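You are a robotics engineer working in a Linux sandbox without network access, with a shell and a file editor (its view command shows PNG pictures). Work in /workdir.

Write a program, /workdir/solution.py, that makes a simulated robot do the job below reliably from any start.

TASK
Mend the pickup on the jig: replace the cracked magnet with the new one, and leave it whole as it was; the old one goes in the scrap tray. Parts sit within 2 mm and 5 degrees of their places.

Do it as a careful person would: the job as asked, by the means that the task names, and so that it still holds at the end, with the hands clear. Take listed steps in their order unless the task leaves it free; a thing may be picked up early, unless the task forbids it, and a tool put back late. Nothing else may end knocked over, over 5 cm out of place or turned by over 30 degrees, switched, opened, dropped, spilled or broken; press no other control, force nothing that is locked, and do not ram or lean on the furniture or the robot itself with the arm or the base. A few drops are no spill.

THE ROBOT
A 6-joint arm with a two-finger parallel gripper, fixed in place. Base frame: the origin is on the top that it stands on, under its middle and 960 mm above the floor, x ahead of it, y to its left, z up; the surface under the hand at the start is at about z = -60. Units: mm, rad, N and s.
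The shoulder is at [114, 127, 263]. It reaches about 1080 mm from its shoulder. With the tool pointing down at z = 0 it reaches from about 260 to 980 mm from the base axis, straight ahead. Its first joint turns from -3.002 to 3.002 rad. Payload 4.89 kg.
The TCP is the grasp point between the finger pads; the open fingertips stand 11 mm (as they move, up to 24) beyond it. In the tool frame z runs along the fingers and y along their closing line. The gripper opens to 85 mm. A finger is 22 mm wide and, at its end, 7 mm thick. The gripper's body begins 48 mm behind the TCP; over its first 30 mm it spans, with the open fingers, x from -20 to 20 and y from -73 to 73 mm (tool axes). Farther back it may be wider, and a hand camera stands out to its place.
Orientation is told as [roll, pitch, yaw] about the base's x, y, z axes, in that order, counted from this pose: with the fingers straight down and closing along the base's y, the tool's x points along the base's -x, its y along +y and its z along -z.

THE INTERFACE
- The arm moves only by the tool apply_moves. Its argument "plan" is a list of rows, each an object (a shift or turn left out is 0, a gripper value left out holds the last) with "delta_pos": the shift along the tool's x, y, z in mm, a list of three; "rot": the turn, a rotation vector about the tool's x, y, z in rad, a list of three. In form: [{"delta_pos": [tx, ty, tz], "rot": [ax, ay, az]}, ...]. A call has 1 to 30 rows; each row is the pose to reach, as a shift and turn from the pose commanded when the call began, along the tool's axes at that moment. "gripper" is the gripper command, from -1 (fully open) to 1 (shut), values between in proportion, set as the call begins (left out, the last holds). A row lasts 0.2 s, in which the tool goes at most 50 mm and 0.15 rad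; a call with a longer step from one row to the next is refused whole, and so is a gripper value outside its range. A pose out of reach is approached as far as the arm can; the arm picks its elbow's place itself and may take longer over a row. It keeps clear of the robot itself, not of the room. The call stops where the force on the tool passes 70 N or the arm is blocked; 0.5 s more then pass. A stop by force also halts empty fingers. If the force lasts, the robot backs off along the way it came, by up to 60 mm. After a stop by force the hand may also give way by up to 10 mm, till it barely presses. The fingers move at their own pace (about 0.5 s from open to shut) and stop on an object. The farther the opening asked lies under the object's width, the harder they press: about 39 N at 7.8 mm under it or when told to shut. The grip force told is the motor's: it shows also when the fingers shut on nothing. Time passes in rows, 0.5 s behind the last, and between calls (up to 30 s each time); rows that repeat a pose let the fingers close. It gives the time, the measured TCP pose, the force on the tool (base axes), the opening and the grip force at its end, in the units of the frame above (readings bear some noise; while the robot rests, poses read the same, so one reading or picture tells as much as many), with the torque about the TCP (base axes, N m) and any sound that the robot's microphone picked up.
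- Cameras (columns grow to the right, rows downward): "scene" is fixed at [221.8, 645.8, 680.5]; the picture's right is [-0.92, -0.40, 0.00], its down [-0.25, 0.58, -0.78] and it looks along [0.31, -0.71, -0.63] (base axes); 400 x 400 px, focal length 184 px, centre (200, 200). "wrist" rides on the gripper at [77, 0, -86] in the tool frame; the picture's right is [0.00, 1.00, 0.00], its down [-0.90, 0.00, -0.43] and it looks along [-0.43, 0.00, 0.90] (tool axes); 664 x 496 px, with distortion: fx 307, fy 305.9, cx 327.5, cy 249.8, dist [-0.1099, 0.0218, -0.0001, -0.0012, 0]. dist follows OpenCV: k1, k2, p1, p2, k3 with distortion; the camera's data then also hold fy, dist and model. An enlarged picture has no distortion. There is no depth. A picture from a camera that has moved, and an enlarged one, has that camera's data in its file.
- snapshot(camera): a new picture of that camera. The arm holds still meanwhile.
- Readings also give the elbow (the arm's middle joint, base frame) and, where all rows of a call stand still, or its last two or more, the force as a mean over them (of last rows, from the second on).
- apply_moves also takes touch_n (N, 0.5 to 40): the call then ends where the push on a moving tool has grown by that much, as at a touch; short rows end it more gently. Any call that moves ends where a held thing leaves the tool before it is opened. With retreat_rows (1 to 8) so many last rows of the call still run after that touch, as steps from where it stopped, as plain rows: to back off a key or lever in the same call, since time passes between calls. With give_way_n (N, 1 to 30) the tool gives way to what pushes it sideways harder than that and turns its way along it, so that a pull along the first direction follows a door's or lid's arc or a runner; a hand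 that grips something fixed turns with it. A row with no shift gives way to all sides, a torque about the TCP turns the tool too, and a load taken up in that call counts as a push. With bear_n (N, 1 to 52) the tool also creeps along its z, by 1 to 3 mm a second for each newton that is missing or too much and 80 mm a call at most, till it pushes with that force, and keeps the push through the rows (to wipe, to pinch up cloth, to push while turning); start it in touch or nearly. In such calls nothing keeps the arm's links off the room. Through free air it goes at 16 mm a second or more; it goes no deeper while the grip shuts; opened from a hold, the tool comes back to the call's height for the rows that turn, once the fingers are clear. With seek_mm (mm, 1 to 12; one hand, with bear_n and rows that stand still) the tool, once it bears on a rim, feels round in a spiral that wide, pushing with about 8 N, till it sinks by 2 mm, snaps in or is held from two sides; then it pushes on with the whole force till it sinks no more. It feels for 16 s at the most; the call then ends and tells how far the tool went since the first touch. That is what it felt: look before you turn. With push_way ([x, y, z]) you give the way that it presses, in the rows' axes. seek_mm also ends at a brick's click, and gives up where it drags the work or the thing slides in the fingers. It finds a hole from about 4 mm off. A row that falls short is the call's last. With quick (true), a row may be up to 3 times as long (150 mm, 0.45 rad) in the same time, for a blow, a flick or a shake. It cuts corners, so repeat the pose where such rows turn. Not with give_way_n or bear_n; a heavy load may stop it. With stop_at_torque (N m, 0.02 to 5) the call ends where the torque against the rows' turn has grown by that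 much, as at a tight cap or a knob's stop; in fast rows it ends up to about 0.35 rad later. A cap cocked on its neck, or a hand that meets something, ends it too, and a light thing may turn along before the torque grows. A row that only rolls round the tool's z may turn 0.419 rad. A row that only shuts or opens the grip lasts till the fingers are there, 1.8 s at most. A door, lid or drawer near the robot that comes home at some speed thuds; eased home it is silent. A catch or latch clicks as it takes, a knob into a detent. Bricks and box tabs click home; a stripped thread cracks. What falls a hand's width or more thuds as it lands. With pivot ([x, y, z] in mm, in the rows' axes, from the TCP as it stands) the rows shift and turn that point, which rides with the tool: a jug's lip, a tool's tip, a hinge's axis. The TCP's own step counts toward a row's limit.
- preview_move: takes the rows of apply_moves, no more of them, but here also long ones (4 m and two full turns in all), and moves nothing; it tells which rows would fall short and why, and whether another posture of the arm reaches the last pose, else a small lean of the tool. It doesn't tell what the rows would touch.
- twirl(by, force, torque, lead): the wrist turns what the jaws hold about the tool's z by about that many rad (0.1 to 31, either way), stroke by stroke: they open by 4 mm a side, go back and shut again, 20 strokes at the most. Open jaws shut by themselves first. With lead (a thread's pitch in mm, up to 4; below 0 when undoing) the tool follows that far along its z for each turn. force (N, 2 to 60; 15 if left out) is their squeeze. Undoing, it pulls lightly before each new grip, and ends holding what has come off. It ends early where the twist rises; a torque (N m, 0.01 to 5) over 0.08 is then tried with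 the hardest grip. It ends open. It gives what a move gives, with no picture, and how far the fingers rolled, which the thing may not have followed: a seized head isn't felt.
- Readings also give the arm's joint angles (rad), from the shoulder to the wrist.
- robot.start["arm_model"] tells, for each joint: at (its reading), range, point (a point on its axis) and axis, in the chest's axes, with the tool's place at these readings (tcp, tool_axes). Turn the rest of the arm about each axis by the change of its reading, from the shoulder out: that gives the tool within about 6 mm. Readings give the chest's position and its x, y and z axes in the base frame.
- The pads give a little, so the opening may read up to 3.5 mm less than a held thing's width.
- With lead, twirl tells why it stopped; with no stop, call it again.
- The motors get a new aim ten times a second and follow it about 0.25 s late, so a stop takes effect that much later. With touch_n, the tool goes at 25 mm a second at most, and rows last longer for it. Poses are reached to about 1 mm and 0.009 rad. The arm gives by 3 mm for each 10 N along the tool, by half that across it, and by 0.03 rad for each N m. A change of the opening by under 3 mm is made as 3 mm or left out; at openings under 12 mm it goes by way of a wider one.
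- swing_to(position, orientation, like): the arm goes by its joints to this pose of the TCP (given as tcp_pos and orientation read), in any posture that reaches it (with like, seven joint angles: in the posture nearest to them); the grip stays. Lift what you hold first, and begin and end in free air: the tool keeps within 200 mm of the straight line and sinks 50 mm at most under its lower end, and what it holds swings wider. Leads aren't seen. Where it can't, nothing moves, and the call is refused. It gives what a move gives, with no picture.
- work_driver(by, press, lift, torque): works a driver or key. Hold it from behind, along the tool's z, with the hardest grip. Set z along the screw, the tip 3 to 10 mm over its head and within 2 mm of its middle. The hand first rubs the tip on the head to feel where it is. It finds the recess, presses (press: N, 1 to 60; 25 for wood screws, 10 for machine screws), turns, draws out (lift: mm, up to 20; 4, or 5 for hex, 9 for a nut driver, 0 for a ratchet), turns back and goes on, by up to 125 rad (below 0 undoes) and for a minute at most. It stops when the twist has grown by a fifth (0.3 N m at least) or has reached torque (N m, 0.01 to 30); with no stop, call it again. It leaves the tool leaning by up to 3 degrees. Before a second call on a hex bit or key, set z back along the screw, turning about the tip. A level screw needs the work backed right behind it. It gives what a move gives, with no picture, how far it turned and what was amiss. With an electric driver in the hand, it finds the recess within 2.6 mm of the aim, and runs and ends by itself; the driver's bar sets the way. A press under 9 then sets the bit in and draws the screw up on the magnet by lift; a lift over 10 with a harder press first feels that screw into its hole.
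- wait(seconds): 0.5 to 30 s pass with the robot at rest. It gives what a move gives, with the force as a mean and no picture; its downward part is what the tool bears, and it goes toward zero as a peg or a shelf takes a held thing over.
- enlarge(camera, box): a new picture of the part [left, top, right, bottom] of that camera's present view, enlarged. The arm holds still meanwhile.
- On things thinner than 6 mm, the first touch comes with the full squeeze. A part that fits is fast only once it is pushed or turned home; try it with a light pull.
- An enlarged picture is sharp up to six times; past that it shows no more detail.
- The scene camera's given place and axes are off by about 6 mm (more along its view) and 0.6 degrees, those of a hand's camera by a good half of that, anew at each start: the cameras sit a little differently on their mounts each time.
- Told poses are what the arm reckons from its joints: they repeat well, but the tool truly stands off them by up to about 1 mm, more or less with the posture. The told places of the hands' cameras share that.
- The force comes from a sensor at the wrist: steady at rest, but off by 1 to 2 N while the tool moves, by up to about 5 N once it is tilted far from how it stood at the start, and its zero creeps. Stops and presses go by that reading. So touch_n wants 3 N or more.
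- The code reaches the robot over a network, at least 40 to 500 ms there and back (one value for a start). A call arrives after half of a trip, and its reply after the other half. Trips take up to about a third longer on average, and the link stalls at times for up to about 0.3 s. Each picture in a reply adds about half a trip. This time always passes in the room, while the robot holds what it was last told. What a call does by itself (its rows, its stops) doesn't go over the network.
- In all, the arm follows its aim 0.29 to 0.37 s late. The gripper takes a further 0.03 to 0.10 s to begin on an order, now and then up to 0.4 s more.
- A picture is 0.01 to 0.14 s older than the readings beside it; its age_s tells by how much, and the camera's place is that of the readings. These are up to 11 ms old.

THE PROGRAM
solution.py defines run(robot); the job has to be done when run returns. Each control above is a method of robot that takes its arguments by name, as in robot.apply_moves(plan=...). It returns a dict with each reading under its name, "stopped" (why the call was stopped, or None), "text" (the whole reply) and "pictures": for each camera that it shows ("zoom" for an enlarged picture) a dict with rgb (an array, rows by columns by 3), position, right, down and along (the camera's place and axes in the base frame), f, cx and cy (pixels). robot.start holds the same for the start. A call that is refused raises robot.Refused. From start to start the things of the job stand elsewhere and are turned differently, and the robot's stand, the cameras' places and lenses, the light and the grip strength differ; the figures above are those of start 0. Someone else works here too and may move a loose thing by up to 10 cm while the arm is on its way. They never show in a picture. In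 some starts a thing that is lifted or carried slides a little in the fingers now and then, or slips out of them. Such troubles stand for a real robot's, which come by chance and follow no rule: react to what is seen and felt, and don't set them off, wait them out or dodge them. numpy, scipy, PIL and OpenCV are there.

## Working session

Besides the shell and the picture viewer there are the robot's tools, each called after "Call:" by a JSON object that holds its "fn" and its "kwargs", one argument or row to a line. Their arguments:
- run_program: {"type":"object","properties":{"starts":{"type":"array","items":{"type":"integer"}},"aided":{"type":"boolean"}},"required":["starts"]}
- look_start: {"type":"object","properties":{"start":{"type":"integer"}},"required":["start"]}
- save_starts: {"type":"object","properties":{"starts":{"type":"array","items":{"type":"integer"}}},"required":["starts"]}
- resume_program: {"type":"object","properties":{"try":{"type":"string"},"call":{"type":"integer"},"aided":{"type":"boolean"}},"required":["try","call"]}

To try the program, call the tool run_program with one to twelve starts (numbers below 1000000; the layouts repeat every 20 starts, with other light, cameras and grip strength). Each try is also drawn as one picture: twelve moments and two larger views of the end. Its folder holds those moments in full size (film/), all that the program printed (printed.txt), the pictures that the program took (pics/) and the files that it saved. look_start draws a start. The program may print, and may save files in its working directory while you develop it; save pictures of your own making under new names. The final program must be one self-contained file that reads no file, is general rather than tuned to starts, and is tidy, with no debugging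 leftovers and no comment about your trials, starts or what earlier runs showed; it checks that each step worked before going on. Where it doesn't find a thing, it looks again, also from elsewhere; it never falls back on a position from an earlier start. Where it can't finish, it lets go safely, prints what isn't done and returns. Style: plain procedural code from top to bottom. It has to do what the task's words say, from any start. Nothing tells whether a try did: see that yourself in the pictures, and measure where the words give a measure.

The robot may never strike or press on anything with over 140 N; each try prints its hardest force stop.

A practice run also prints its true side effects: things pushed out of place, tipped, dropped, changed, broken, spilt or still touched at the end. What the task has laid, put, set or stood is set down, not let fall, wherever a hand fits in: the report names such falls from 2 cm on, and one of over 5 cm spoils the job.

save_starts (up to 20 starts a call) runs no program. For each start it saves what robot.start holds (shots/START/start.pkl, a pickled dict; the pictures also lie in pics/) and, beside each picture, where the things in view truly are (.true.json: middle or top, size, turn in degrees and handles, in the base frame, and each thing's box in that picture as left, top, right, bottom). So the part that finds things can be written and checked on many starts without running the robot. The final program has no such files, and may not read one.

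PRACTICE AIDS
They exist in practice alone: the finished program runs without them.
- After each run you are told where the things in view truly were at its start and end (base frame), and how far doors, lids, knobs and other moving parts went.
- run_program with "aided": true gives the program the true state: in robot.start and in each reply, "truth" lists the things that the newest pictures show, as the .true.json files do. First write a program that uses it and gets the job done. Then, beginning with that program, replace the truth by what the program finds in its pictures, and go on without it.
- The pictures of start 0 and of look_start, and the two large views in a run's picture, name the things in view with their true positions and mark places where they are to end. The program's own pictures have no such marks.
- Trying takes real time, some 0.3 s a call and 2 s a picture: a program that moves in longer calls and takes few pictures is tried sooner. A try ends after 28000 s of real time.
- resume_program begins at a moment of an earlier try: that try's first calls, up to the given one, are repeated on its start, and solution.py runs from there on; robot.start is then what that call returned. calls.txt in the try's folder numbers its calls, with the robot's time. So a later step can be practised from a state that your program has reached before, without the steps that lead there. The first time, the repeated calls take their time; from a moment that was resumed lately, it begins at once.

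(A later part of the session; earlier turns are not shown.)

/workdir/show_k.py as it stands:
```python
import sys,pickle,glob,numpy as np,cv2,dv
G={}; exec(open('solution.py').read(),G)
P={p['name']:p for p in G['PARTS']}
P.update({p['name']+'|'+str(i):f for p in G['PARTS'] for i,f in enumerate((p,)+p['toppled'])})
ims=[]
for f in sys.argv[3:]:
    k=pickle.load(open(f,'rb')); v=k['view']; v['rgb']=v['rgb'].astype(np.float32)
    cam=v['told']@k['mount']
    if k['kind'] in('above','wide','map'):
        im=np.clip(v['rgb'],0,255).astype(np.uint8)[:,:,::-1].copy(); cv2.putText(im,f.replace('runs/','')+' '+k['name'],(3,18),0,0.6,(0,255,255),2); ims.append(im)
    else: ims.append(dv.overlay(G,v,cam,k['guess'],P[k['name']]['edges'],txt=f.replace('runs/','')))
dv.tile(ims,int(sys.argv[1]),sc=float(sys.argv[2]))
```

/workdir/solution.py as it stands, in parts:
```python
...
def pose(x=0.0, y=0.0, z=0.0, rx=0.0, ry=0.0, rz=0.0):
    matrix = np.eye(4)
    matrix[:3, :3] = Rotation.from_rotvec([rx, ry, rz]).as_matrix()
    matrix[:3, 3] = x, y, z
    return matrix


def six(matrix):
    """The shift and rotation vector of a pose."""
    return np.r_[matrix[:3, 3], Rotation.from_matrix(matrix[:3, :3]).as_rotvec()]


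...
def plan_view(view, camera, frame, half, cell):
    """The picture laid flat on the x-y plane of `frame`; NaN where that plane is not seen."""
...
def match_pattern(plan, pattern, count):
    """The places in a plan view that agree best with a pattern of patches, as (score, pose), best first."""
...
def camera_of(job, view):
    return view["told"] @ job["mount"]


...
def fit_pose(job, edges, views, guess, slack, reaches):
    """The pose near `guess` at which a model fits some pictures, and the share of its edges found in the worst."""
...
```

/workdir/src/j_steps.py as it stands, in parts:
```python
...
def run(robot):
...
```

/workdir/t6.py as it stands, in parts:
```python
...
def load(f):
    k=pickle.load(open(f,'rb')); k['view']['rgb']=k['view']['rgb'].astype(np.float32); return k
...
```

Call:
{"fn": "run_program", "kwargs": {
  "starts": [18,14,1,4,5,6,7,8,9,10,11,12],
  "aided": true
}}

```text
start 18: the program ran to its end; ended at 1091 s after 408 calls; force stops 0; side effects: none; picture: runs/023_start18/film.png
truly, at the start (base frame, mm): new magnet middle [784.0, 188.0, -57.0], turned 141.0 degrees; pickup cover middle [655.0, 210.0, -30.0], turned 180.0 degrees; hum scrap top [518.0, 112.0, -56.0], turned 159.0 degrees; scrap tray middle [518.0, 112.0, -46.0], turned 159.0 degrees
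truly, at the end (base frame, mm): new magnet middle [784.0, 188.0, -57.0], turned 141.0 degrees; black coil middle [655.0, 219.0, -29.0], turned 180.0 degrees; cream coil middle [655.0, 200.0, -29.0], turned -180.0 degrees; pickup cover middle [599.0, 222.0, -31.0], turned -168.0 degrees; cracked magnet middle [655.0, 210.0, -36.0], turned 180.0 degrees; hum scrap top [518.0, 112.0, -56.0], turned 159.0 degrees; pickup chart middle [755.0, 81.0, -32.0], turned 180.0 degrees; magnet rest middle [805.0, 250.0, -53.0], turned 180.0 degrees; sponge middle [640.0, -50.0, -44.0]; rewound cream pickup middle [801.0, -63.0, -51.0], turned 174.0 degrees; scrap tray middle [518.0, 112.0, -46.0], turned 159.0 degrees; tone knob middle [1063.0, 107.0, -4.0], turned to 140.0 degrees (shut 0.0, open 280.0); volume knob middle [1103.0, 119.0, -4.0], turned to 140.0 degrees (shut 0.0, open 280.0); solder reel middle [910.0, -141.0, -45.0], turned 180.0 degrees; maple offcut middle [460.0, -70.0, -50.0], turned 180.0 degrees; pickup switch middle [1148.0, 145.0, 2.0], turned to 0.0 degrees (shut -24.0, open 24.0)
truly, parts that move: tone knob turns from 0 (shut) to 280 (open) degrees: 140 at the start, 140 to 140 on the way, 140 at the end; volume knob turns from 0 (shut) to 280 (open) degrees: 140 at the start, 140 to 140 on the way, 140 at the end; pickup switch turns from -24 (shut) to 24 (open) degrees: 0 at the start, 0 to 0 on the way, 0 at the end
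Trying to take the cover off: the cover was let fall for the test.
Trying to take the cover off: the cover is not in sight.
Trying to take the cover off: the cover is not in sight.
Trying to take the cover off: the cover is not in sight.
Trying to take the cover off: the cover is not in sight.
Trying to take the cover off: the cover is not in sight.
Not done: take the cover off; take the cream coil off; take the black coil off; measure the magnet's seat; put the cracked magnet in the scrap tray; put the new magnet in; put the black coil back; put the cream coil back; click the cover on; see that the cracked magnet is still in the tray.

start 14: the program ran to its end; ended at 1770 s after 754 calls; force stops 0; side effects: none; picture: runs/023_start14/film.png
truly, at the start (base frame, mm): new magnet middle [869.0, 153.0, -57.0], turned 101.0 degrees; pickup cover middle [655.0, 60.0, -30.0], turned 180.0 degrees; hum scrap top [492.0, 53.0, -56.0], turned 178.0 degrees; scrap tray middle [492.0, 53.0, -46.0], turned 178.0 degrees; magnet rest middle [805.0, 100.0, -53.0], turned 180.0 degrees; pickup chart middle [755.0, -69.0, -32.0], turned 180.0 degrees; sponge middle [640.0, -200.0, -44.0]
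truly, at the end (base frame, mm): pickup cover middle [655.0, 60.0, -30.0], turned -180.0 degrees; cracked magnet middle [492.0, 54.0, -53.0], turned -179.0 degrees; hum scrap top [492.0, 53.0, -56.0], turned 178.0 degrees; pickup chart middle [755.0, -69.0, -32.0], turned 180.0 degrees; magnet rest middle [805.0, 100.0, -53.0], turned 180.0 degrees; scrap tray middle [492.0, 53.0, -46.0], turned 178.0 degrees; sponge middle [640.0, -200.0, -44.0]; rewound cream pickup middle [801.0, -213.0, -51.0], turned 174.0 degrees; maple offcut middle [460.0, -220.0, -50.0], turned 180.0 degrees
truly, parts that move: tone knob turns from 0 (shut) to 280 (open) degrees: 140 at the start, 140 to 140 on the way, 140 at the end; volume knob turns from 0 (shut) to 280 (open) degrees: 140 at the start, 140 to 140 on the way, 140 at the end
Trying to take the cover off: the cover was let fall for the test.
Trying to take the cream coil off: the cream coil was let fall for the test.
Trying to take the black coil off: the black coil was let fall for the test.
Trying to put the cracked magnet in the scrap tray: the cracked magnet was let fall for the test.
Trying to put the cracked magnet in the scrap tray: the cracked magnet left the fingers.
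Trying to put the new magnet in: the new magnet was let fall for the test.
Trying to put the black coil back: the black coil was let fall for the test.
Trying to click the cover on: the cover was let fall for the test.
Done: the new magnet is in the closed pickup and the cracked one is in the scrap tray.

start 1: the program ran to its end; ended at 1734 s after 736 calls; force stops 0; side effects: none; picture: runs/023_start1/film.png
truly, at the start (base frame, mm): new magnet middle [698.0, 256.0, -57.0], turned 139.0 degrees; pickup cover middle [605.0, 160.0, -30.0], turned 180.0 degrees; hum scrap top [371.0, 97.0, -56.0], turned 174.0 degrees
truly, at the end (base frame, mm): pickup cover middle [605.0, 160.0, -30.0], turned -180.0 degrees; cracked magnet middle [370.0, 95.0, -53.0], turned 174.0 degrees; hum scrap top [371.0, 97.0, -56.0], turned 174.0 degrees; pickup chart middle [705.0, 32.0, -32.0], turned 180.0 degrees; magnet rest middle [755.0, 200.0, -53.0], turned 180.0 degrees; scrap tray middle [371.0, 97.0, -46.0], turned 174.0 degrees; sponge middle [590.0, -100.0, -44.0]; rewound cream pickup middle [751.0, -113.0, -51.0], turned 174.0 degrees; maple offcut middle [410.0, -120.0, -50.0], turned 180.0 degrees
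truly, parts that move: tone knob turns from 0 (shut) to 280 (open) degrees: 140 at the start, 140 to 140 on the way, 140 at the end; volume knob turns from 0 (shut) to 280 (open) degrees: 140 at the start, 140 to 140 on the way, 140 at the end; pickup switch turns from -24 (shut) to 24 (open) degrees: 0 at the start, 0 to 0 on the way, 0 at the end
Trying to take the cover off: the cover was let fall for the test.
Trying to take the cream coil off: the cream coil was let fall for the test.
Trying to take the black coil off: the black coil was let fall for the test.
Trying to put the new magnet in: the new magnet was let fall for the test.
Trying to put the black coil back: the black coil was let fall for the test.
Trying to put the cream coil back: the cream coil was let fall for the test.
Trying to click the cover on: the cover was let fall for the test.
Done: the new magnet is in the closed pickup and the cracked one is in the scrap tray.

start 4: the program ran to its end; ended at 1316 s after 554 calls; force stops 0; side effects: none; picture: runs/023_start4/film.png
truly, at the start (base frame, mm): new magnet middle [811.0, 187.0, -55.0], turned 108.0 degrees; pickup cover middle [655.0, 160.0, -30.0], turned 180.0 degrees; hum scrap top [418.0, 134.0, -56.0], turned 162.0 degrees; scrap tray middle [418.0, 134.0, -46.0], turned 162.0 degrees
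truly, at the end (base frame, mm): new magnet middle [811.0, 187.0, -55.0], turned 108.0 degrees; black coil middle [655.0, 169.0, -29.0], turned -180.0 degrees; cream coil middle [657.0, 111.0, -54.0], turned 165.0 degrees; pickup cover middle [655.0, 233.0, -51.0], turned 180.0 degrees; cracked magnet middle [655.0, 160.0, -36.0], turned 180.0 degrees; hum scrap top [418.0, 134.0, -56.0], turned 162.0 degrees; pickup chart middle [757.0, 30.0, -32.0], turned -180.0 degrees; magnet rest middle [830.0, 153.0, -53.0], turned -150.0 degrees; sponge middle [640.0, -100.0, -44.0]; scrap tray middle [418.0, 134.0, -46.0], turned 162.0 degrees; maple offcut middle [460.0, -120.0, -50.0], turned 180.0 degrees; open tin of wax middle [580.0, -240.0, -52.0], turned 180.0 degrees; solder reel middle [910.0, -191.0, -45.0], turned 180.0 degrees
truly, parts that move: tone knob turns from 0 (shut) to 280 (open) degrees: 140 at the start, 140 to 140 on the way, 140 at the end; volume knob turns from 0 (shut) to 280 (open) degrees: 140 at the start, 140 to 140 on the way, 140 at the end
Trying to take the cream coil off: the cream coil was let fall for the test.
Trying to take the cream coil off: the cover was let fall for the test.
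Trying to take the cream coil off: the fingers find no room beside the cream coil.
Trying to take the cream coil off: the fingers find no room beside the cream coil.
Trying to take the cream coil off: the fingers find no room beside the cream coil.
Trying to take the cream coil off: the fingers find no room beside the cream coil.
Not done: take the cream coil off; take the black coil off; measure the magnet's seat; put the cracked magnet in the scrap tray; put the new magnet in; put the black coil back; put the cream coil back; click the cover on; see that the cracked magnet is still in the tray.

start 5: the program ran to its end; ended at 2313 s after 1040 calls; force stops 0; side effects: none; picture: runs/023_start5/film.png
truly, at the start (base frame, mm): new magnet middle [568.0, 247.0, -57.0], turned -121.0 degrees; pickup cover middle [655.0, 160.0, -30.0], turned 180.0 degrees; hum scrap top [486.0, 134.0, -56.0], turned 159.0 degrees; scrap tray middle [486.0, 134.0, -46.0], turned 159.0 degrees
truly, at the end (base frame, mm): 
truly, parts that move: tone knob turns from 0 (shut) to 280 (open) degrees: 140 at the start, 140 to 140 on the way, 140 at the end; volume knob turns from 0 (shut) to 280 (open) degrees: 140 at the start, 140 to 140 on the way, 140 at the end
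Trying to take the cover off: the cover was let fall for the test.
Trying to take the cover off: the cover does not lie upright.
Trying to take the cover off: the cover does not lie upright.
Trying to take the cover off: the cover does not lie upright.
Trying to take the cover off: the cover does not lie upright.
Trying to take the cover off: the cover does not lie upright.
Not done: take the cover off; take the cream coil off; take the black coil off; measure the magnet's seat; put the cracked magnet in the scrap tray; put the new magnet in; put the black coil back; put the cream coil back; click the cover on; see that the cracked magnet is still in the tray.

start 6: the program crashed; ended at 2636 s after 1333 calls; force stops 1, the hardest at 89 N; side effects: hum cover is still touched; picture: runs/023_start6/film.png
truly, at the start (base frame, mm): new magnet middle [638.0, 297.0, -57.0], turned -150.0 degrees; pickup cover middle [605.0, 210.0, -30.0], turned 180.0 degrees; hum scrap top [445.0, 173.0, -56.0], turned -154.0 degrees
truly, at the end (base frame, mm): black coil middle [605.0, 219.0, -29.0], turned 180.0 degrees; pickup cover middle [608.0, 265.0, -46.0], turned 180.0 degrees; cracked magnet middle [448.0, 165.0, -53.0], turned -153.0 degrees; hum scrap top [445.0, 173.0, -56.0], turned -154.0 degrees; magnet rest middle [755.0, 250.0, -53.0], turned 180.0 degrees; scrap tray middle [445.0, 173.0, -46.0], turned -154.0 degrees; pickup chart middle [705.0, 81.0, -32.0], turned 180.0 degrees; sponge middle [590.0, -50.0, -44.0]; maple offcut middle [410.0, -70.0, -50.0], turned 180.0 degrees
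truly, parts that move: tone knob turns from 0 (shut) to 280 (open) degrees: 140 at the start, 140 to 140 on the way, 140 at the end; volume knob turns from 0 (shut) to 280 (open) degrees: 140 at the start, 140 to 140 on the way, 140 at the end
Trying to put the cracked magnet in the scrap tray: the cracked magnet left the fingers.
Trying to put the cracked magnet in the scrap tray: the cracked magnet was let fall for the test.
Trying to put the cracked magnet in the scrap tray: the cracked magnet left the fingers.
Trying to put the new magnet in: the new magnet was let fall for the test.
Trying to put the cream coil back: the cream coil was let fall for the test.
Trying to click the cover on: the cover left the fingers.
Trying to click the cover on: the cover was let fall for the test.
Trying to click the cover on: the cover does not lie upright.
Trying to click the cover on: the cover does not lie upright.
Trying to click the cover on: the cover does not lie upright.
test cut off

start 7: the program ran to its end; ended at 1072 s after 481 calls; force stops 0; side effects: none; picture: runs/023_start7/film.png
truly, at the start (base frame, mm): new magnet middle [664.0, 297.0, -53.0], turned 142.0 degrees; pickup cover middle [555.0, 260.0, -30.0], turned 180.0 degrees; hum scrap top [387.0, 178.0, -56.0], turned 176.0 degrees; scrap tray middle [387.0, 178.0, -46.0], turned 176.0 degrees; magnet rest middle [694.0, 318.0, -53.0], turned -164.0 degrees; pickup chart middle [655.0, 132.0, -32.0], turned 180.0 degrees; sponge middle [540.0, 0.0, -44.0]
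truly, at the end (base frame, mm): pickup cover middle [555.0, 260.0, -30.0], turned -180.0 degrees; cracked magnet middle [388.0, 177.0, -53.0], turned 176.0 degrees; hum scrap top [387.0, 178.0, -56.0], turned 176.0 degrees; pickup chart middle [655.0, 132.0, -32.0], turned 180.0 degrees; magnet rest middle [694.0, 318.0, -53.0], turned -164.0 degrees; scrap tray middle [387.0, 178.0, -46.0], turned 176.0 degrees; sponge middle [540.0, 0.0, -44.0]; rewound cream pickup middle [701.0, -13.0, -51.0], turned 174.0 degrees; maple offcut middle [360.0, -20.0, -50.0], turned 180.0 degrees
truly, parts that move: tone knob turns from 0 (shut) to 280 (open) degrees: 140 at the start, 140 to 140 on the way, 140 at the end; volume knob turns from 0 (shut) to 280 (open) degrees: 140 at the start, 140 to 140 on the way, 140 at the end
Trying to take the cream coil off: the cream coil was let fall for the test.
Trying to take the black coil off: the black coil was let fall for the test.
Trying to put the cracked magnet in the scrap tray: the cracked magnet was let fall for the test.
Trying to put the black coil back: the black coil was let fall for the test.
Trying to click the cover on: the cover was let fall for the test.
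Done: the new magnet is in the closed pickup and the cracked one is in the scrap tray.

start 8: the program ran to its end; ended at 2266 s after 1067 calls; force stops 0; side effects: none; picture: runs/023_start8/film.png
truly, at the start (base frame, mm): new magnet middle [813.0, 276.0, -57.0], turned -88.0 degrees; pickup cover middle [755.0, 210.0, -30.0], turned 180.0 degrees; hum scrap top [523.0, 132.0, -56.0], turned -160.0 degrees
truly, at the end (base frame, mm): 
truly, parts that move: tone knob turns from 0 (shut) to 280 (open) degrees: 140 at the start, 140 to 140 on the way, 140 at the end
Trying to take the cover off: the cover was let fall for the test.
Trying to take the cover off: the cover does not lie upright.
Trying to take the cover off: the cover does not lie upright.
Trying to take the cover off: the cover does not lie upright.
Trying to take the cover off: the cover does not lie upright.
Trying to take the cover off: the cover does not lie upright.
Not done: take the cover off; take the cream coil off; take the black coil off; measure the magnet's seat; put the cracked magnet in the scrap tray; put the new magnet in; put the black coil back; put the cream coil back; click the cover on; see that the cracked magnet is still in the tray.

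start 9: the program ran to its end; ended at 1169 s after 578 calls; force stops 0; side effects: none; picture: runs/023_start9/film.png
truly, at the start (base frame, mm): new magnet middle [603.0, 254.0, -57.0], turned -40.0 degrees; pickup cover middle [655.0, 160.0, -30.0], turned 180.0 degrees; hum scrap top [415.0, 44.0, -56.0], turned 165.0 degrees; open tin of wax middle [580.0, -240.0, -52.0], turned 180.0 degrees; masking tape middle [460.0, -340.0, -47.0], turned 180.0 degrees; sponge middle [640.0, -100.0, -44.0]; maple offcut middle [460.0, -120.0, -50.0], turned 180.0 degrees; rewound cream pickup middle [801.0, -113.0, -51.0], turned 174.0 degrees; scrap tray middle [415.0, 44.0, -46.0], turned 165.0 degrees; pickup chart middle [755.0, 32.0, -32.0], turned 180.0 degrees
truly, at the end (base frame, mm): new magnet middle [655.0, 160.0, -36.0], turned 0.0 degrees; black coil middle [649.0, 161.0, -26.0], turned 179.0 degrees; cream coil middle [688.0, 235.0, -54.0], turned 180.0 degrees; pickup cover middle [606.0, 85.0, -51.0], turned 179.0 degrees; cracked magnet middle [415.0, 44.0, -53.0], turned 165.0 degrees; hum scrap top [415.0, 44.0, -56.0], turned 165.0 degrees; magnet rest middle [805.0, 200.0, -53.0], turned 180.0 degrees; pickup chart middle [755.0, 32.0, -32.0], turned 180.0 degrees; scrap tray middle [415.0, 44.0, -46.0], turned 165.0 degrees; sponge middle [640.0, -100.0, -44.0]; rewound cream pickup middle [801.0, -113.0, -51.0], turned 174.0 degrees; maple offcut middle [460.0, -120.0, -50.0], turned 180.0 degrees
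truly, parts that move: tone knob turns from 0 (shut) to 280 (open) degrees: 140 at the start, 140 to 140 on the way, 140 at the end; volume knob turns from 0 (shut) to 280 (open) degrees: 140 at the start, 140 to 140 on the way, 140 at the end
Trying to take the cover off: the cover was let fall for the test.
Trying to put the cracked magnet in the scrap tray: the cracked magnet was let fall for the test.
Trying to put the cracked magnet in the scrap tray: the cracked magnet left the fingers.
Trying to put the cracked magnet in the scrap tray: the cracked magnet left the fingers.
Trying to put the black coil back: the black coil was let fall for the test.
Trying to put the cream coil back: the cream coil left the fingers.
Trying to put the cream coil back: the cream coil has slid in the fingers.
While letting go: the cream coil does not come to rest where it should.
While letting go: the cream coil left the fingers.
Trying to put the cream coil back: the cream coil left the fingers.
Trying to put the cream coil back: the cream coil does not go into its seat.
Trying to put the cream coil back: the cream coil does not go into its seat.
Trying to put the cream coil back: the cream coil does not go into its seat.
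While letting go: the cream coil left the fingers.
Not done: put the cream coil back; click the cover on; see that the cracked magnet is still in the tray.

start 10: the program ran to its end; ended at 1066 s after 485 calls; force stops 0; side effects: none; picture: runs/023_start10/film.png
truly, at the start (base frame, mm): new magnet middle [570.0, 298.0, -57.0], turned 45.0 degrees; pickup cover middle [605.0, 210.0, -30.0], turned 180.0 degrees; hum scrap top [434.0, 227.0, -56.0], turned 152.0 degrees; pickup chart middle [705.0, 82.0, -32.0], turned 180.0 degrees; sponge middle [590.0, -50.0, -44.0]; rewound cream pickup middle [751.0, -63.0, -51.0], turned 174.0 degrees; magnet rest middle [755.0, 250.0, -53.0], turned 180.0 degrees; scrap tray middle [434.0, 227.0, -46.0], turned 152.0 degrees; maple offcut middle [410.0, -70.0, -50.0], turned 180.0 degrees; open tin of wax middle [530.0, -190.0, -52.0], turned 180.0 degrees; solder reel middle [860.0, -140.0, -45.0], turned 180.0 degrees
truly, at the end (base frame, mm): pickup cover middle [605.0, 210.0, -30.0], turned 180.0 degrees; cracked magnet middle [433.0, 229.0, -53.0], turned 153.0 degrees; hum scrap top [434.0, 227.0, -56.0], turned 152.0 degrees; pickup chart middle [705.0, 82.0, -32.0], turned 180.0 degrees; magnet rest middle [755.0, 250.0, -53.0], turned 180.0 degrees; scrap tray middle [434.0, 227.0, -46.0], turned 152.0 degrees; sponge middle [590.0, -50.0, -44.0]; rewound cream pickup middle [751.0, -63.0, -51.0], turned 174.0 degrees; maple offcut middle [410.0, -70.0, -50.0], turned 180.0 degrees
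truly, parts that move: tone knob turns from 0 (shut) to 280 (open) degrees: 140 at the start, 140 to 140 on the way, 140 at the end; volume knob turns from 0 (shut) to 280 (open) degrees: 140 at the start, 140 to 140 on the way, 140 at the end
Trying to put the cracked magnet in the scrap tray: the cracked magnet was let fall for the test.
Trying to put the new magnet in: the new magnet was let fall for the test.
Trying to put the black coil back: the black coil was let fall for the test.
Trying to put the cream coil back: the cream coil left the fingers.
Trying to put the cream coil back: the cream coil was let fall for the test.
Done: the new magnet is in the closed pickup and the cracked one is in the scrap tray.

start 11: the program crashed; ended at 3055 s after 1339 calls; force stops 0; side effects: none; picture: runs/023_start11/film.png
truly, at the start (base frame, mm): new magnet middle [757.0, 314.0, -57.0], turned 52.0 degrees; pickup cover middle [755.0, 210.0, -30.0], turned 180.0 degrees; hum scrap top [531.0, 166.0, -56.0], turned -148.0 degrees; maple offcut middle [560.0, -70.0, -50.0], turned 180.0 degrees; masking tape middle [560.0, -290.0, -47.0], turned 180.0 degrees; open tin of wax middle [680.0, -190.0, -52.0], turned 180.0 degrees; sponge middle [740.0, -50.0, -44.0]; scrap tray middle [531.0, 166.0, -46.0], turned -148.0 degrees
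truly, at the end (base frame, mm): 
truly, parts that move: tone knob turns from 0 (shut) to 280 (open) degrees: 140 at the start, 140 to 140 on the way, 140 at the end; volume knob turns from 0 (shut) to 280 (open) degrees: 140 at the start, 140 to 140 on the way, 140 at the end
Trying to take the cream coil off: the cream coil was let fall for the test.
Trying to put the cracked magnet in the scrap tray: the cracked magnet was let fall for the test.
Trying to put the black coil back: the black coil was let fall for the test.
Trying to put the cream coil back: the cream coil was let fall for the test.
Trying to click the cover on: the cover was let fall for the test.
Trying to click the cover on: the cover does not lie upright.
Trying to click the cover on: the cover does not lie upright.
Trying to click the cover on: the cover does not lie upright.
Trying to click the cover on: the cover does not lie upright.
test cut off

start 12: the program ran to its end; ended at 1484 s after 605 calls; force stops 0; side effects: none; picture: runs/023_start12/film.png
truly, at the start (base frame, mm): new magnet middle [555.0, -19.0, -57.0], turned 97.0 degrees; pickup cover middle [705.0, 60.0, -30.0], turned 180.0 degrees; hum scrap top [455.0, 94.0, -56.0], turned -167.0 degrees; scrap tray middle [455.0, 94.0, -46.0], turned -167.0 degrees
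truly, at the end (base frame, mm): new magnet middle [705.0, 60.0, -36.0], turned 180.0 degrees; black coil middle [705.0, 69.0, -29.0], turned 180.0 degrees; cream coil middle [710.0, 33.0, -37.0], turned 137.0 degrees; pickup cover middle [658.0, -15.0, -51.0], turned 180.0 degrees; cracked magnet middle [453.0, 94.0, -53.0], turned -167.0 degrees; hum scrap top [455.0, 94.0, -56.0], turned -167.0 degrees; pickup chart middle [805.0, -69.0, -32.0], turned 180.0 degrees; magnet rest middle [855.0, 100.0, -53.0], turned 180.0 degrees; rewound cream pickup middle [851.0, -213.0, -51.0], turned 174.0 degrees; sponge middle [690.0, -200.0, -44.0]; tone knob middle [1113.0, -43.0, -4.0], turned to 140.0 degrees (shut 0.0, open 280.0); volume knob middle [1152.0, -31.0, -4.0], turned to 140.0 degrees (shut 0.0, open 280.0); solder reel middle [960.0, -291.0, -45.0], turned 180.0 degrees; pickup switch middle [1198.0, -5.0, 2.0], turned to 0.0 degrees (shut -24.0, open 24.0); soldering iron middle [1120.0, -300.0, -23.0], turned -90.0 degrees
truly, parts that move: tone knob turns from 0 (shut) to 280 (open) degrees: 140 at the start, 140 to 140 on the way, 140 at the end; volume knob turns from 0 (shut) to 280 (open) degrees: 140 at the start, 140 to 140 on the way, 140 at the end; pickup switch turns from -24 (shut) to 24 (open) degrees: 0 at the start, 0 to 0 on the way, 0 at the end
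Trying to take the cream coil off: the cream coil was let fall for the test.
Trying to take the black coil off: the black coil was let fall for the test.
Trying to put the cream coil back: the cream coil was let fall for the test.
Trying to put the cream coil back: the cream coil is not in sight.
Trying to put the cream coil back: the cream coil is not in sight.
Trying to put the cream coil back: the cream coil is not in sight.
Trying to put the cream coil back: the cream coil is not in sight.
Trying to put the cream coil back: the cream coil is not in sight.
Not done: put the cream coil back; click the cover on; see that the cracked magnet is still in the tray.
```

```bash
cd /workdir; cat > lg.sh <<'P'
grep -v '^  move' runs/$1/log.txt | sed -e 's/array//g; s/  */ /g; s/[()]//g' | grep -v '^loose.* \(0.0 False\|0\.[0-4][0-9]* \[\)' | sed -E 's/(\.[0-9]{2})[0-9]+/\1/g; s/^ways \[([^,]*,[^,]*,[^,]*),.*/ways \1/' | cut -c1-150
P
for d in 023_start5 023_start8; do echo == $d; bash lg.sh $d | awk '/DROP cover/{n++} n>=1' | head -22; done; echo == 6;  bash lg.sh 023_start6 | awk '/cover left the/{n++} n>=1' | head -26; grep -n -B3 -A1 'stopped' runs/023_start6/log.txt | grep -v 'changed by as' | grep stopped | cut -c1-220
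```

```text
== 023_start5
DROP cover [-27.92 -42.68 42.6 -0. 0. -0. ]
!!!!! the cover was let fall for the test
===== take the cover off
seated cover [ 1.14 -1.09 0. 0. -0. 0.00] 0.27
loose cover 70.0, 18.0, 40.0 0.94 [627.25 92.08 -64.14 -0.06 0.01 -0.03]
 False 0.86 [628.20, 96.02, -60.88 , 0.03, 0.04, -0.02], [ 0.5, 1.1, -2.6, -2.1]
ways 0.05, False, 0.0
awkward False 0.0 32.78
set down cover [657.41 215.4 -60.1 0. 0. 0. ] -3.55e-15
loose cover 70.0, 18.0, 40.0 0.91 [657.24 217.36 -59.54 -0. 0.01 0. ]
 False 0.91 [657.54, 219.41, -59.52, 0.04, -0.00, 0.00], [-0. , 0.8, 0.3, 1.1]
ways 0.08, False, 0.0
awkward False 0.0 33.09
set down cover [657.41 215.4 -60.1 0. 0. 0. ] 0.0
loose cover 70.0, 18.0, 40.0 0.93 [656.06 216.73 -59.48 -0.01 0.04 0. ]
 False 0.91 [657.19, 218.94, -59.74, 0.04, -0.00, 0.00], [-0.1, 0.7, -0. , 0.8]
ways 0.06, False, 0.0
awkward False 0.0 32.88
set down cover [657.41 215.4 -60.1 0. 0. 0. ] -7.10e-15
loose cover 70.0, 18.0, 40.0 0.96 [657.47 216.98 -59.79 -0.01 -0. 0. ]
 False 0.91 [657.45, 219.47, -59.70, 0.04, -0.00, 0.00], [-0.1, 0.7, 0.1, 0.9]
ways 0.05, False, 0.0
== 023_start8
DROP cover [-23.15 -26.04 43. -0. -0. -0. ]
!!!!! the cover was let fall for the test
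===== take the cover off
seated cover [-1.27 -1.11 -0. 0. 0. 0.00] 0.32
loose cover 70.0, 40.0, 18.0 0.62 [734.49 146.91 -50.82 -0.15 -0.02 0.29]
 True 0.64 [735.13, 144.76, -52.49, -0.26, -0.03, 0.28], [13.6, 3. , 13.4, 2.9]
loose cover 70.0, 40.0, 18.0 0.67 [735.26 144.1 -54.54 -0.28 -0.04 0.29]
 False 0.87 [735.56, 143.90, -54.11, -0.3 , -0.06, 0.29], [11.9, -0.1, 13.3, 1.3]
loose cover 70.0, 18.0, 40.0 0.51 [743.2 195.5 -38.03 -0.02 -0.01 -0. ]
ways 0.09, True, -7.0
awkward True -7.0 10.61
set down cover [729.74 264.26 -60.7 0. 0. 0. ] 1.12
loose cover 70.0, 40.0, 18.0 0.82 [731.65 264.67 -56.31 0. -0.09 0. ]
 True 0.59 [730.06, 264.80, -57.75, -0.00, 0.09, 0.00], [ 6.3, 6. , -0.1, -0.4]
loose cover 70.0, 40.0, 18.0 0.96 [730.55 264.37 -60.23 -0.01 0. 0.01]
 False 0.96 [730.97, 264.44, -60.62, -0.00, -0.00, 0.01], [ 0. , -0.2, 0.3, 0.1]
ways 0.1, True, 0.0
awkward True 0.0 10.94
set down cover [729.74 264.26 -60.7 0. 0. 0. ] 0.0
loose cover 70.0, 40.0, 18.0 0.85 [730.42 263.73 -56.39 -0.02 0.09 0. ]
 True 0.59 [731.55, 264.09, -59.45, -0.04, -0.00, 0.01], [2. , 0.1, 2.4, 0.5]
loose cover 70.0, 40.0, 18.0 0.94 [731.44 264.16 -60.27 -0. 0.01 0.01]
== 6
!!!!! the cover left the fingers
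===== click the cover on
seated cover [-0.12 -2.24 -0. 0. 0. -0.00] 0.33
loose cover 70.0, 40.0, 18.0 0.58 [600.16 141.79 -56.26 -0.03 0. 0.63]
 True 0.72 [602.24, 137.61, -50.60, -0.34, -0.10, 0.61], [16.5, 2.6, 16.4, 2.5]
loose cover 70.0, 40.0, 18.0 0.56 [599.38 142.91 -58.73 0.07 0.03 0.62]
 False 0.93 [602.87, 136.13, -52.10, -0.40, -0.13, 0.61], [16.1, -0.2, 16.2, -0.2]
ways 0.09, True, -7.0
awkward True -7.0 10.71
set down cover [605.51 264.43 -60.1 0. 0. -0.01] 0.24
loose cover 70.0, 40.0, 18.0 0.81 [607.09 258.94 -55.73 0. -0.08 -0. ]
 True 0.61 [605.55, 257.93, -59.42, -0.06, -0.01, 0.00], [ 1.5, -1. , 2.4, -0.2]
loose cover 70.0, 40.0, 18.0 1.0 [606.1 258.45 -59.72 -0.01 -0.01 0. ]
 False 0.97 [605.81, 258.39, -59.89, -0.01 , -0.00, 0.00], [ 0.4, -0. , 0.4, 0. ]
ways 0.11, True, 0.0
awkward True 0.0 10.80
set down cover [605.51 264.43 -60.1 0. 0. -0.01] -0.19
loose cover 70.0, 40.0, 18.0 0.84 [607.27 264.09 -55.36 -0. -0.1 -0.01]
 True 0.58 [605.43, 263.55, -59.98, -0.07, -0.01, -0.00], [ 1.2, -1.8, 2. , -1. ]
loose cover 70.0, 40.0, 18.0 1.0 [606.16 264.14 -59.73 -0. -0.01 -0.01]
 False 0.94 [605.93, 263.85, -60.57, -0.01, -0.00, -0.00], [-0.2, -0.9, -0. , -0.8]
ways 0.13, True, 0.0
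awkward True 0.0 11.15
set down cover [605.51 264.43 -60.1 0. 0. -0.01] -0.19
loose cover 70.0, 40.0, 18.0 0.84 [607.27 264.86 -55.84 0.01 -0.08 -0.02]
 True 0.6 [605.50, 263.98, -59.59, -0.06, -0.01, -0.00], [ 1.5, -1.3, 2.3, -0.5]
87:  move [444.829 171.392   7.925  -0.003   0.002   0.441] -> [512.9, 187.0, 8.0] [-0.004, -0.004, 0.248] [-0.2, 0.0, -0.1] 0.0 stopped in row 6: the held thing left the tool; the commande 192.9 []
186:  move [445.129 171.397 -26.075   0.003  -0.002   0.447] -> [444.9, 171.8, -25.7] [0.004, 0.0, 0.449] [-0.1, -0.1, 0.2] 0.0 stopped in row 9: the held thing left the tool; the commande 395.5 []
397:  move [605.217 209.178   9.4    -0.002   0.003  -0.006] -> [599.9, 175.6, 22.9] [-0.089, 0.022, -0.019] [1.4, -4.2, 4.0] 25.5 stopped in row 6: the force on the tool passed its limit at  802.3 []
```

```bash
cd /workdir && bash lg.sh 023_start9 | awk '/DROP black/{n++} n>=1' | grep -v '^hop\|^seek' | head -64; python3 - <<'P'
import glob,pickle,numpy as np,subprocess
def first(d,name,after):
    fs=[f for f in sorted(glob.glob(f'runs/{d}/k???_above.pkl')) if pickle.load(open(f,'rb'))['name']==name]
    return fs[after]
fs=[first('023_start18','cover',0),first('023_start4','cream coil',0),first('023_start12','cream coil',-16),first('023_start9','cream coil',-1)]
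print(fs); subprocess.run(['python3','show_k.py','4','0.7']+fs)
P
```

```text
DROP black coil [-136.87 -0.58 11.7 0. -0. 0. ]
!!!!! the black coil was let fall for the test
===== put the black coil back
seated black coil [-0.61 1.26 -0. -0. -0. -0.01] 0.32
loose black coil 64.8, 17.7, 11.0 0.95 [518.13 160.85 -60.48 -0.01 0.01 -0. ]
 True 1.0 [518.20, 161.25, -59.17, 0.02, 0.01 , -0.00], [0.8, 1.3, 0.2, 0.6]
ways 0.0, True, 0.0
held black coil [ 0.62 -0.54 -0. 0. -0. -0.00] 1.0
over seat [ 0.00 -0.01 -0.03 0. 0. -0. ] 1.0 [-0.01 0.22 16.83 0. -0.00 0.00]
lower 0.24 [-0.05 0.22 0.23 0. 0.00 0.00]
pushed 0.14
seated black coil [-0.08 0.42 -0. -0. -0. 0.00] 1.0
top black coil [0.2]
===== put the cream coil back
loose cream coil 64.8, 17.7, 11.0 1.0 [692.29 212.85 -60.57 0. 0.02 -0. ]
 True 1.0 [692.17, 213.03, -59.28, 0.01, 0.00, -0.00], [0.7, 1. , 0.2, 0.6]
ways 0.0, True, 0.0
held cream coil [ 0.12 -0.22 -0. 0. -0. 0.00] 0.97
!!!!! the cream coil left the fingers
===== put the cream coil back
seated cream coil [-0.31 0.28 -0. 0. -0. -0.01 ] 0.2
loose cream coil 64.8, 17.7, 11.0 1.0 [698.79 212.77 -60.56 -0. 0. -0. ]
 True 1.0 [698.74, 213.12, -59.20, 0.02, 0.00, -0.00], [0.7, 1.1, 0.3, 0.7]
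ways 0.0, True, 0.0
held cream coil [ 0.66 -0.11 -0. 0. -0. -0.00] 0.98
over seat [ 0.00 0. 0.50 -0. 0. 0. ] 0.13 [ 3.89 1.20 26.41 0.00 -0.01 0.00]
!!!!! the cream coil has slid in the fingers
set down cream coil [607.43 215.62 -59.9 0. 0. -0.01] 6.60
===== put the cream coil back
seated cream coil [-0.16 -0.13 0. 0. 0. 0.01] 0.2
loose cream coil 64.8, 17.7, 11.0 1.0 [606.44 204.3 -58.74 -0.02 0.01 -0.02]
 False 1.0 [606.58, 204.66, -58.89, 0.01, 0.00, -0.02], [1. , 1.2, 0.8, 1. ]
ways 0.0, True, 0.0
awkward True 0.0 9.71
set down cream coil [697.43 215.01 -59.9 0. 0. -0.01] 0.19
loose cream coil 64.8, 17.7, 11.0 1.0 [697.53 214.33 -58.8 -0. 0.01 -0.01]
 False 1.0 [697.45, 214.46, -59.25, 0.00, 0.00, -0.00], [0.6, 0.8, 0.5, 0.6]
ways 0.0, True, 0.0
rolled cream coil 1.21
loose cream coil 64.8, 11.0, 17.7 0.74 [697.23 217.62 -57.93 0. -0.04 -0.01]
 False 0.79 [697.01, 218.04, -59.87, 0.01, -0.00, -0.01], [-0.1, 0.1, -0.1, 0.1]
ways 0.0, True, 0.0
rolled cream coil 0.36
loose cream coil 64.8, 17.7, 11.0 1.0 [697.31 220.15 -60.42 -0.03 0.02 0. ]
 True 0.99 [697.49, 220.37 , -59.48, -0.01 , 0.00, 0. ], [0.6, 0.5, 0.4, 0.2]
ways 0.0, True, 0.0
held cream coil [ 0.35 -0.49 -0. 0. 0. 0.00] 0.99
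!!!!! the cream coil left the fingers
===== put the cream coil back
seated cream coil [-0.04 -0.22 -0. -0. 0. 0.01 ] 0.17
loose cream coil 64.8, 17.7, 11.0 1.0 [696.58 220.59 -60.32 0.05 0.01 0. ]
 True 1.0 [696.72, 220.22, -59.82, 0.02 , -0.00, 0.00], [-0.1, 0.2, -0.1, 0.3]
ways 0.0, True, 0.0
held cream coil [ 0.50 0.00 -0. 0. -0. 0.00] 1.0
over seat [-0.00 -0.00 -0.03 0. 0. 0. ] 1.0 [ 0.09 -0.15 17.74 -0.00 0. -0.00]
lower 13.14 [ 0.43 -0.17 13.14 0.00 -0.00 -0.00]
!!!!! the cream coil does not go into its seat
set down cream coil [517.07 161.23 -59.9 0. 0. -0.01] 0.34
===== put the cream coil back
seated cream coil [ 0.30 -0.26 0. -0. -0. -0.00] 0.2
loose cream coil 64.8, 17.7, 11.0 1.0 [516.59 161.86 -60.36 0.07 0.01 -0. ]
 True 1.0 [516.70, 161.45, -59.74, 0.01, 0.00, -0.00], [ 0.2, 0.4, -0.1, 0.1]
ways 0.0, True, 0.0
held cream coil [ 0.67 -0.49 -0. 0. 0. 0.00] 1.0
['runs/023_start18/k011_above.pkl', 'runs/023_start4/k013_above.pkl', 'runs/023_start12/k188_above.pkl', 'runs/023_start9/k116_above.pkl']
```

View /workdir/m.png

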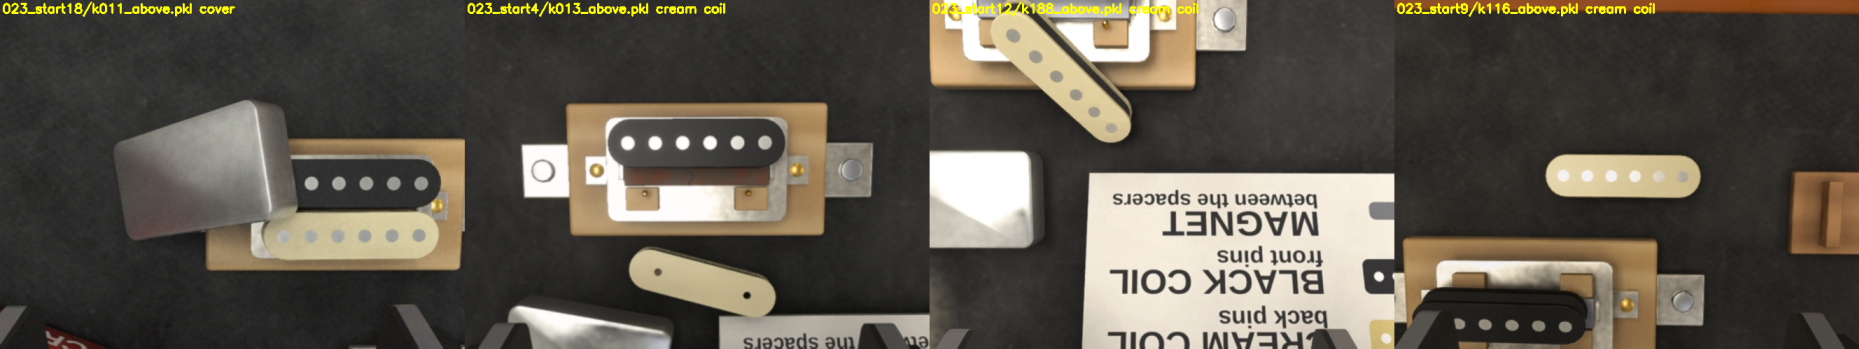

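```bash
cd /workdir && grep -A400 'DROP cream' runs/023_start4/log.txt | sed -e 's/array//g; s/  */ /g; s/[()]//g' | grep -v '^loose.* \(0.0 False\|0\.[0-4][0-9]* \[\)' | grep -B1 -A1 'stopped\|^ways' | grep -v '^--' | cut -c1-150 | head -24; grep '^awk' runs/023_start4/log.txt | head -12 | tr '\n' ';'; cat > t7.py <<'P'
import sys,glob,pickle,re,numpy as np,cv2
import solution as S
S.on_bench=lambda job,at:True
P={p['name']:p for p in S.PARTS}
def load(f):
    k=pickle.load(open(f,'rb')); k['view']['rgb']=k['view']['rgb'].astype(np.float32); return k
for f in sys.argv[1:]:
    k=load(f); job={'mount':k['mount'],'bench':k['bench']}; part=P[k['name']]; view=k['view']; matches=[]
    for height in (0.0, 12.0, 24.0, 36.0):
        frame = S.pose(*k['guess'][:2, 3], job["bench"] + height + part["size"][2])
        matches += S.match_pattern(S.plan_view(view, S.camera_of(job, view), frame, (84, 68), 0.8), part["pattern"], 2)
    print(f)
    for score, top in sorted(matches, key=lambda match: -match[0])[:5]:
        o=[]
        for rx,ry in ((0,0),(0,0.45),(0,-0.45),(0.5,0),(-0.5,0)):
            at, share = S.fit_pose(job, part["edges"], [view], top@S.pose(rx=rx,ry=ry)@S.pose(z=-part['size'][2]), S.ANY_WAY, S.FROM_AFAR); o.append(round(float(share),2))
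        print('  ',round(float(score),2),np.round(S.six(top)[[0,1,2,5]],1),o)
P
python3 - <<'P'
import glob,pickle,numpy as np
for d,n in (('023_start12','cream coil'),('023_start18','cover')):
    fs=[(f[-14:-10],np.round(pickle.load(open(f,'rb'))['guess'][:2,3]).astype(int).tolist()) for f in sorted(glob.glob(f'/workdir/runs/{d}/k???_above.pkl')) if pickle.load(open(f,'rb'))['name']==n]
    print(fs[:12] if n=='cover' else fs[-16:])
P
```

```text
 False 0.99 [657.426, 110.786, -59.757, 0.001, -0.003, -0.266], [0. , 0. , 0.2, 0.3]
ways [0.12, True, 0.0, 0.19, False, 12.0, 0.2, False, 18.0, 0.21, False, 6.0]
 move [657.488 111.512 25.1 -0.001 -0.001 -1.837] -> [657.3, 111.8, 25.2] [-0.004, -0.002, -1.834] [-0.5, -0.3, -0.5] 84.8 None 167.0 []
 move [657.241 110.833 -17.217 0. 0. -1.838] -> [657.4, 110.6, -17.4] [0.003, 0.004, -1.843] [-0.2, -0.1, 0.3] 74.0 None 174.0 []
 move [657.241 110.833 -43.817 0. 0. -1.838] -> [657.6, 110.7, -34.7] [0.002, 0.005, -1.843] [-0.4, -0.5, 0.7] 74.0 stopped in row 22: the force on th
 move [657.241 110.833 -31.8 0. 0. -1.838] -> [657.4, 110.5, -32.0] [0.003, 0.004, -1.843] [-0.2, -0.2, -0.6] 74.0 None 181.0 []
 move [668.814 107.661 -10.49 0. 0. -0.268] -> [668.9, 107.7, -11.0] [0.0, -0.002, -0.267] [-0.1, -0.1, 0.0] 26.8 None 195.6 []
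 move [668.814 107.661 -35.152 0. 0. -0.268] -> [668.9, 107.6, -26.3] [0.0, -0.002, -0.267] [-0.5, 0.0, 1.6] 26.8 stopped in row 19: the force on the 
 move [668.814 107.661 -25.338 0. 0. -0.268] -> [668.9, 107.2, -25.5] [0.0, -0.002, -0.267] [-0.5, -0.2, 0.3] 26.8 None 202.0 []
 move [674.6 106.075 -10.49 0. 0. -0.268] -> [674.7, 106.1, -11.0] [0.0, 0.0, -0.267] [-0.3, 0.0, 0.3] 26.8 None 212.5 []
 move [674.6 106.075 -35.152 0. 0. -0.268] -> [674.1, 105.8, -25.8] [-0.001, -0.002, -0.267] [-0.3, 0.2, 1.7] 26.8 stopped in row 19: the force on the
 move [674.6 106.075 -24.838 0. 0. -0.268] -> [674.1, 105.8, -25.5] [0.0, -0.002, -0.267] [-0.4, 0.3, 0.4] 26.4 None 219.0 []
 move [663.027 109.247 -10.49 0. 0. -0.268] -> [663.2, 109.6, -10.3] [0.0, -0.002, -0.267] [-0.3, -0.1, 0.4] 26.8 None 229.5 []
 move [663.027 109.247 -35.152 0. 0. -0.268] -> [662.6, 109.1, -27.1] [-0.001, -0.002, -0.267] [-0.2, 0.3, 1.4] 26.8 stopped in row 21: the force on t
 move [663.027 109.247 -26.138 0. 0. -0.268] -> [662.5, 109.0, -26.9] [0.0, -0.002, -0.267] [-0.1, 0.2, 0.5] 26.4 None 236.3 []
 move [657.241 110.833 -10.49 0. 0. -0.268] -> [657.2, 111.1, -10.5] [0.0, 0.0, -0.267] [0.0, -0.2, 0.0] 26.8 None 246.6 []
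 move [657.241 110.833 -35.152 0. 0. -0.268] -> [657.4, 111.1, -25.7] [-0.001, 0.002, -0.267] [-0.8, 0.5, 0.5] 26.8 stopped in row 19: the force on th
 move [657.241 110.833 -24.737 0. 0. -0.268] -> [656.7, 110.6, -24.8] [0.0, 0.0, -0.267] [-0.3, 0.3, 0.0] 26.8 None 253.0 []
 move [651.454 112.419 -10.49 0. 0. -0.268] -> [651.7, 112.3, -10.7] [0.0, 0.0, -0.267] [0.3, 0.0, -0.3] 26.8 None 263.5 []
 move [651.454 112.419 -35.152 0. 0. -0.268] -> [652.2, 112.2, -24.0] [-0.001, 0.0, -0.267] [0.0, -0.2, 0.7] 26.4 stopped in row 17: the force on the 
 move [651.454 112.419 -23.037 0. 0. -0.268] -> [652.1, 112.1, -23.2] [0.0, 0.0, -0.267] [0.0, 0.0, -0.6] 26.8 None 269.6 []
 move [659.091 117.584 -17.217 0. 0. -1.838] -> [659.4, 117.3, -17.2] [-0.003, 0.0, -1.836] [-0.7, 0.4, -0.3] 74.0 None 284.2 []
 move [659.091 117.584 -43.817 0. 0. -1.838] -> [659.6, 117.6, -35.1] [-0.005, 0.0, -1.836] [-0.5, 0.2, 1.0] 74.0 stopped in row 22: the force on the 
 move [659.091 117.584 -32.2 0. 0. -1.838] -> [659.5, 117.7, -32.1] [-0.001, 0.0, -1.836] [-0.3, 0.3, -0.6] 74.0 None 291.2 []
awkward True 0.0 0.4832490629392623;awkward False 12.0 0.8099515800161513;awkward False 18.0 0.8099515800161513;awkward False 6.0 2.20995158001615;awkward False 0.0 0.11000000000000654;awkward False -6.0 0.0;awkward True -7.0 0.650257930734071;awkward True 7.0 0.0;awkward False -12.0 0.0;awkward False -18.0 0.0;awkward False 0.0 10.381113676469061;awkward False 0.0 0.5098910550817095;[('k188', [743, -11]), ('k192', [705, 59]), ('k193', [785, 59]), ('k194', [625, 59]), ('k195', [705, 114]), ('k196', [785, 114]), ('k197', [625, 114]), ('k198', [705, 4]), ('k199', [785, 4]), ('k200', [625, 4]), ('k201', [705, 169]), ('k202', [785, 169]), ('k203', [625, 169]), ('k204', [705, -51]), ('k205', [785, -51]), ('k206',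 [625, -51])]
[('k011', [606, 223]), ('k013', [600, 223]), ('k014', [699, 127]), ('k015', [655, 210]), ('k019', [686, 223]), ('k026', [526, 223]), ('k027', [606, 278]), ('k028', [686, 278]), ('k029', [526, 278]), ('k030', [606, 168]), ('k031', [686, 168]), ('k035', [526, 168])]
```

```bash
cd /workdir && OMP_NUM_THREADS=1 python3 t7.py runs/023_start18/k011_above.pkl runs/023_start18/k015_above.pkl runs/023_start12/k192_above.pkl runs/023_start12/k198_above.pkl; bash lg.sh 023_start12 | awk '/DROP cream/{n++} n>=2' | head -14;  bash lg.sh 023_start18 | awk '/DROP co/{n++} n>=1' | head -10
```

```text
runs/023_start18/k011_above.pkl
   0.79 [602.2 223.9 -30.2   0.2] [0.44, 0.57, 0.58, 0.23, 0.45]
   0.79 [599.8 223.9 -42.2   0.2] [0.6, 0.45, 0.67, 0.25, 0.58]
   0.75 [604.6 223.1 -18.2   0.2] [0.47, 0.53, 0.45, 0.43, 0.32]
   0.7 [607.8 233.5 -42.2  -0.5] [0.1, 0.15, 0.08, 0.08, 0.09]
   0.69 [607.8 224.7  -6.2   0. ] [0.39, 0.39, 0.47, 0.4, 0.42]
runs/023_start18/k015_above.pkl
   0.68 [613.7 218.9 -42.2  -1.3] [0.12, 0.11, 0.12, 0.4, 0.12]
   0.68 [616.9 215.7 -30.2  -1.2] [0.16, 0.19, 0.1, 0.18, 0.11]
   0.68 [628.9 217.3  -6.2  -0.8] [0.08, 0.12, 0.09, 0.1, 0.24]
   0.67 [621.7 218.1 -18.2  -0.8] [0.07, 0.09, 0.08, 0.1, 0.24]
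   0.66 [612.1 230.9 -42.2  -0.5] [0.07, 0.07, 0.1, 0.07, 0.08]
runs/023_start12/k192_above.pkl
   0.84 [704.6  32.3 -36.7  -0.5] [0.23, 0.23, 0.24, 0.4, 0.25]
   0.84 [704.6  29.9 -48.7  -0.5] [0.36, 0.27, 0.34, 0.43, 0.36]
   0.83 [701.4  36.3 -24.7  -0.4] [0.17, 0.13, 0.26, 0.24, 0.22]
   0.83 [706.2  49.9 -12.7   0. ] [0.42, 0.39, 0.39, 0.38, 0.42]
   0.81 [703.   37.9 -12.7  -0.5] [0.18, 0.16, 0.22, 0.17, 0.2]
runs/023_start12/k198_above.pkl
   0.96 [706.9  32.7 -48.7  -0.8] [0.26, 0.4, 0.29, 0.29, 0.22]
   0.96 [707.7  31.9 -36.7  -0.8] [0.28, 0.4, 0.32, 0.33, 0.27]
   0.91 [705.3  33.5 -24.7  -0.9] [0.38, 0.59, 0.35, 0.38, 0.39]
   0.91 [704.5  31.1 -12.7  -0.7] [0.31, 0.31, 0.32, 0.37, 0.38]
   0.85 [667.7  -4.1 -12.7  -0. ] [0.33, 0.36, 0.38, 0.34, 0.34]
DROP cream coil [-0.08 0.17 42.6 -0. 0.01 -0. ]
!!!!! the cream coil was let fall for the test
===== put the cream coil back
seated cream coil [-0.29 0.00 -0. 0. 0. -0.00] 0.22
seek cream coil [0.91, [706.6, 30.1, -0.7], 0.84, [746.6, -11.1, -0.1], 0.81, [709.1, 48.9, 0. ]]
seek cream coil [0.95, [706.6, 35.1, -0.9], 0.86, [750.3, 56.4, -1.6], 0.85, [ 749.1, -126.1, 0. ]]
seek cream coil [0.85, [704.1, 27.6, -0.5], 0.83, [714.1, 38.9, 0.3], 0.79, [692.8, 32.6, -0.5]]
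seek cream coil [0.9, [712.8, 35.1, -0.9], 0.83, [744.1, -11.1, -0.1], 0.83, [660.3, 60.1, -1.6]]
seek cream coil [0.92, [701.6, 30.1, -0.6], 0.86, [745.3, -11.1, -0.1], 0.85, [684.1, 42.6, -0.7]]
!!!!! the cream coil is not in sight
===== put the cream coil back
seated cream coil [ 0.06 0.14 0. -0. -0. -0.00] 0.22
seek cream coil [0.91, [706.6, 30.1, -0.7], 0.84, [744.1, -11.1, -0.1], 0.83, [781.6, -13.6, -0. ]]
loose cream coil 64.8, 17.7, 11.0 0.54 [705.57 31.64 -48.77 0.14 0.36 -0.74]
DROP cover [-48.39 12.92 42.5 0. 0. 0. ]
!!!!! the cover was let fall for the test
===== take the cover off
seated cover [ 0.35 -1.00 0. -0. -0. -0.00] 0.23
seek cover [0.86, [599.9, 223.1, 0.2], 0.84, [698.7, 126.9, 0. ], 0.81, [683.7, 115.6, -1.6]]
loose cover 70.0, 18.0, 40.0 0.59 [662.3 199. -61.86 -0.03 -0.25 0.02]
 False 0.18 [660.57, 200.81, -58.66, -0.32 , 0.01, -0.00], [ 4.9, -0.7, 3.8, -1.9]
loose cover 70.0, 40.0, 18.0 0.52 [655.09 214.71 -22.98 -0.01 0.05 -0. ]
 True 0.35 [655.95, 212.11, -22.94, -0.15, -0.01 , 0.01], [40. , 33.9, 40.6, 34.5]
loose cover 70.0, 18.0, 40.0 0.65 [655.48 203.77 -64.6 0.08 0. 0.01]
```

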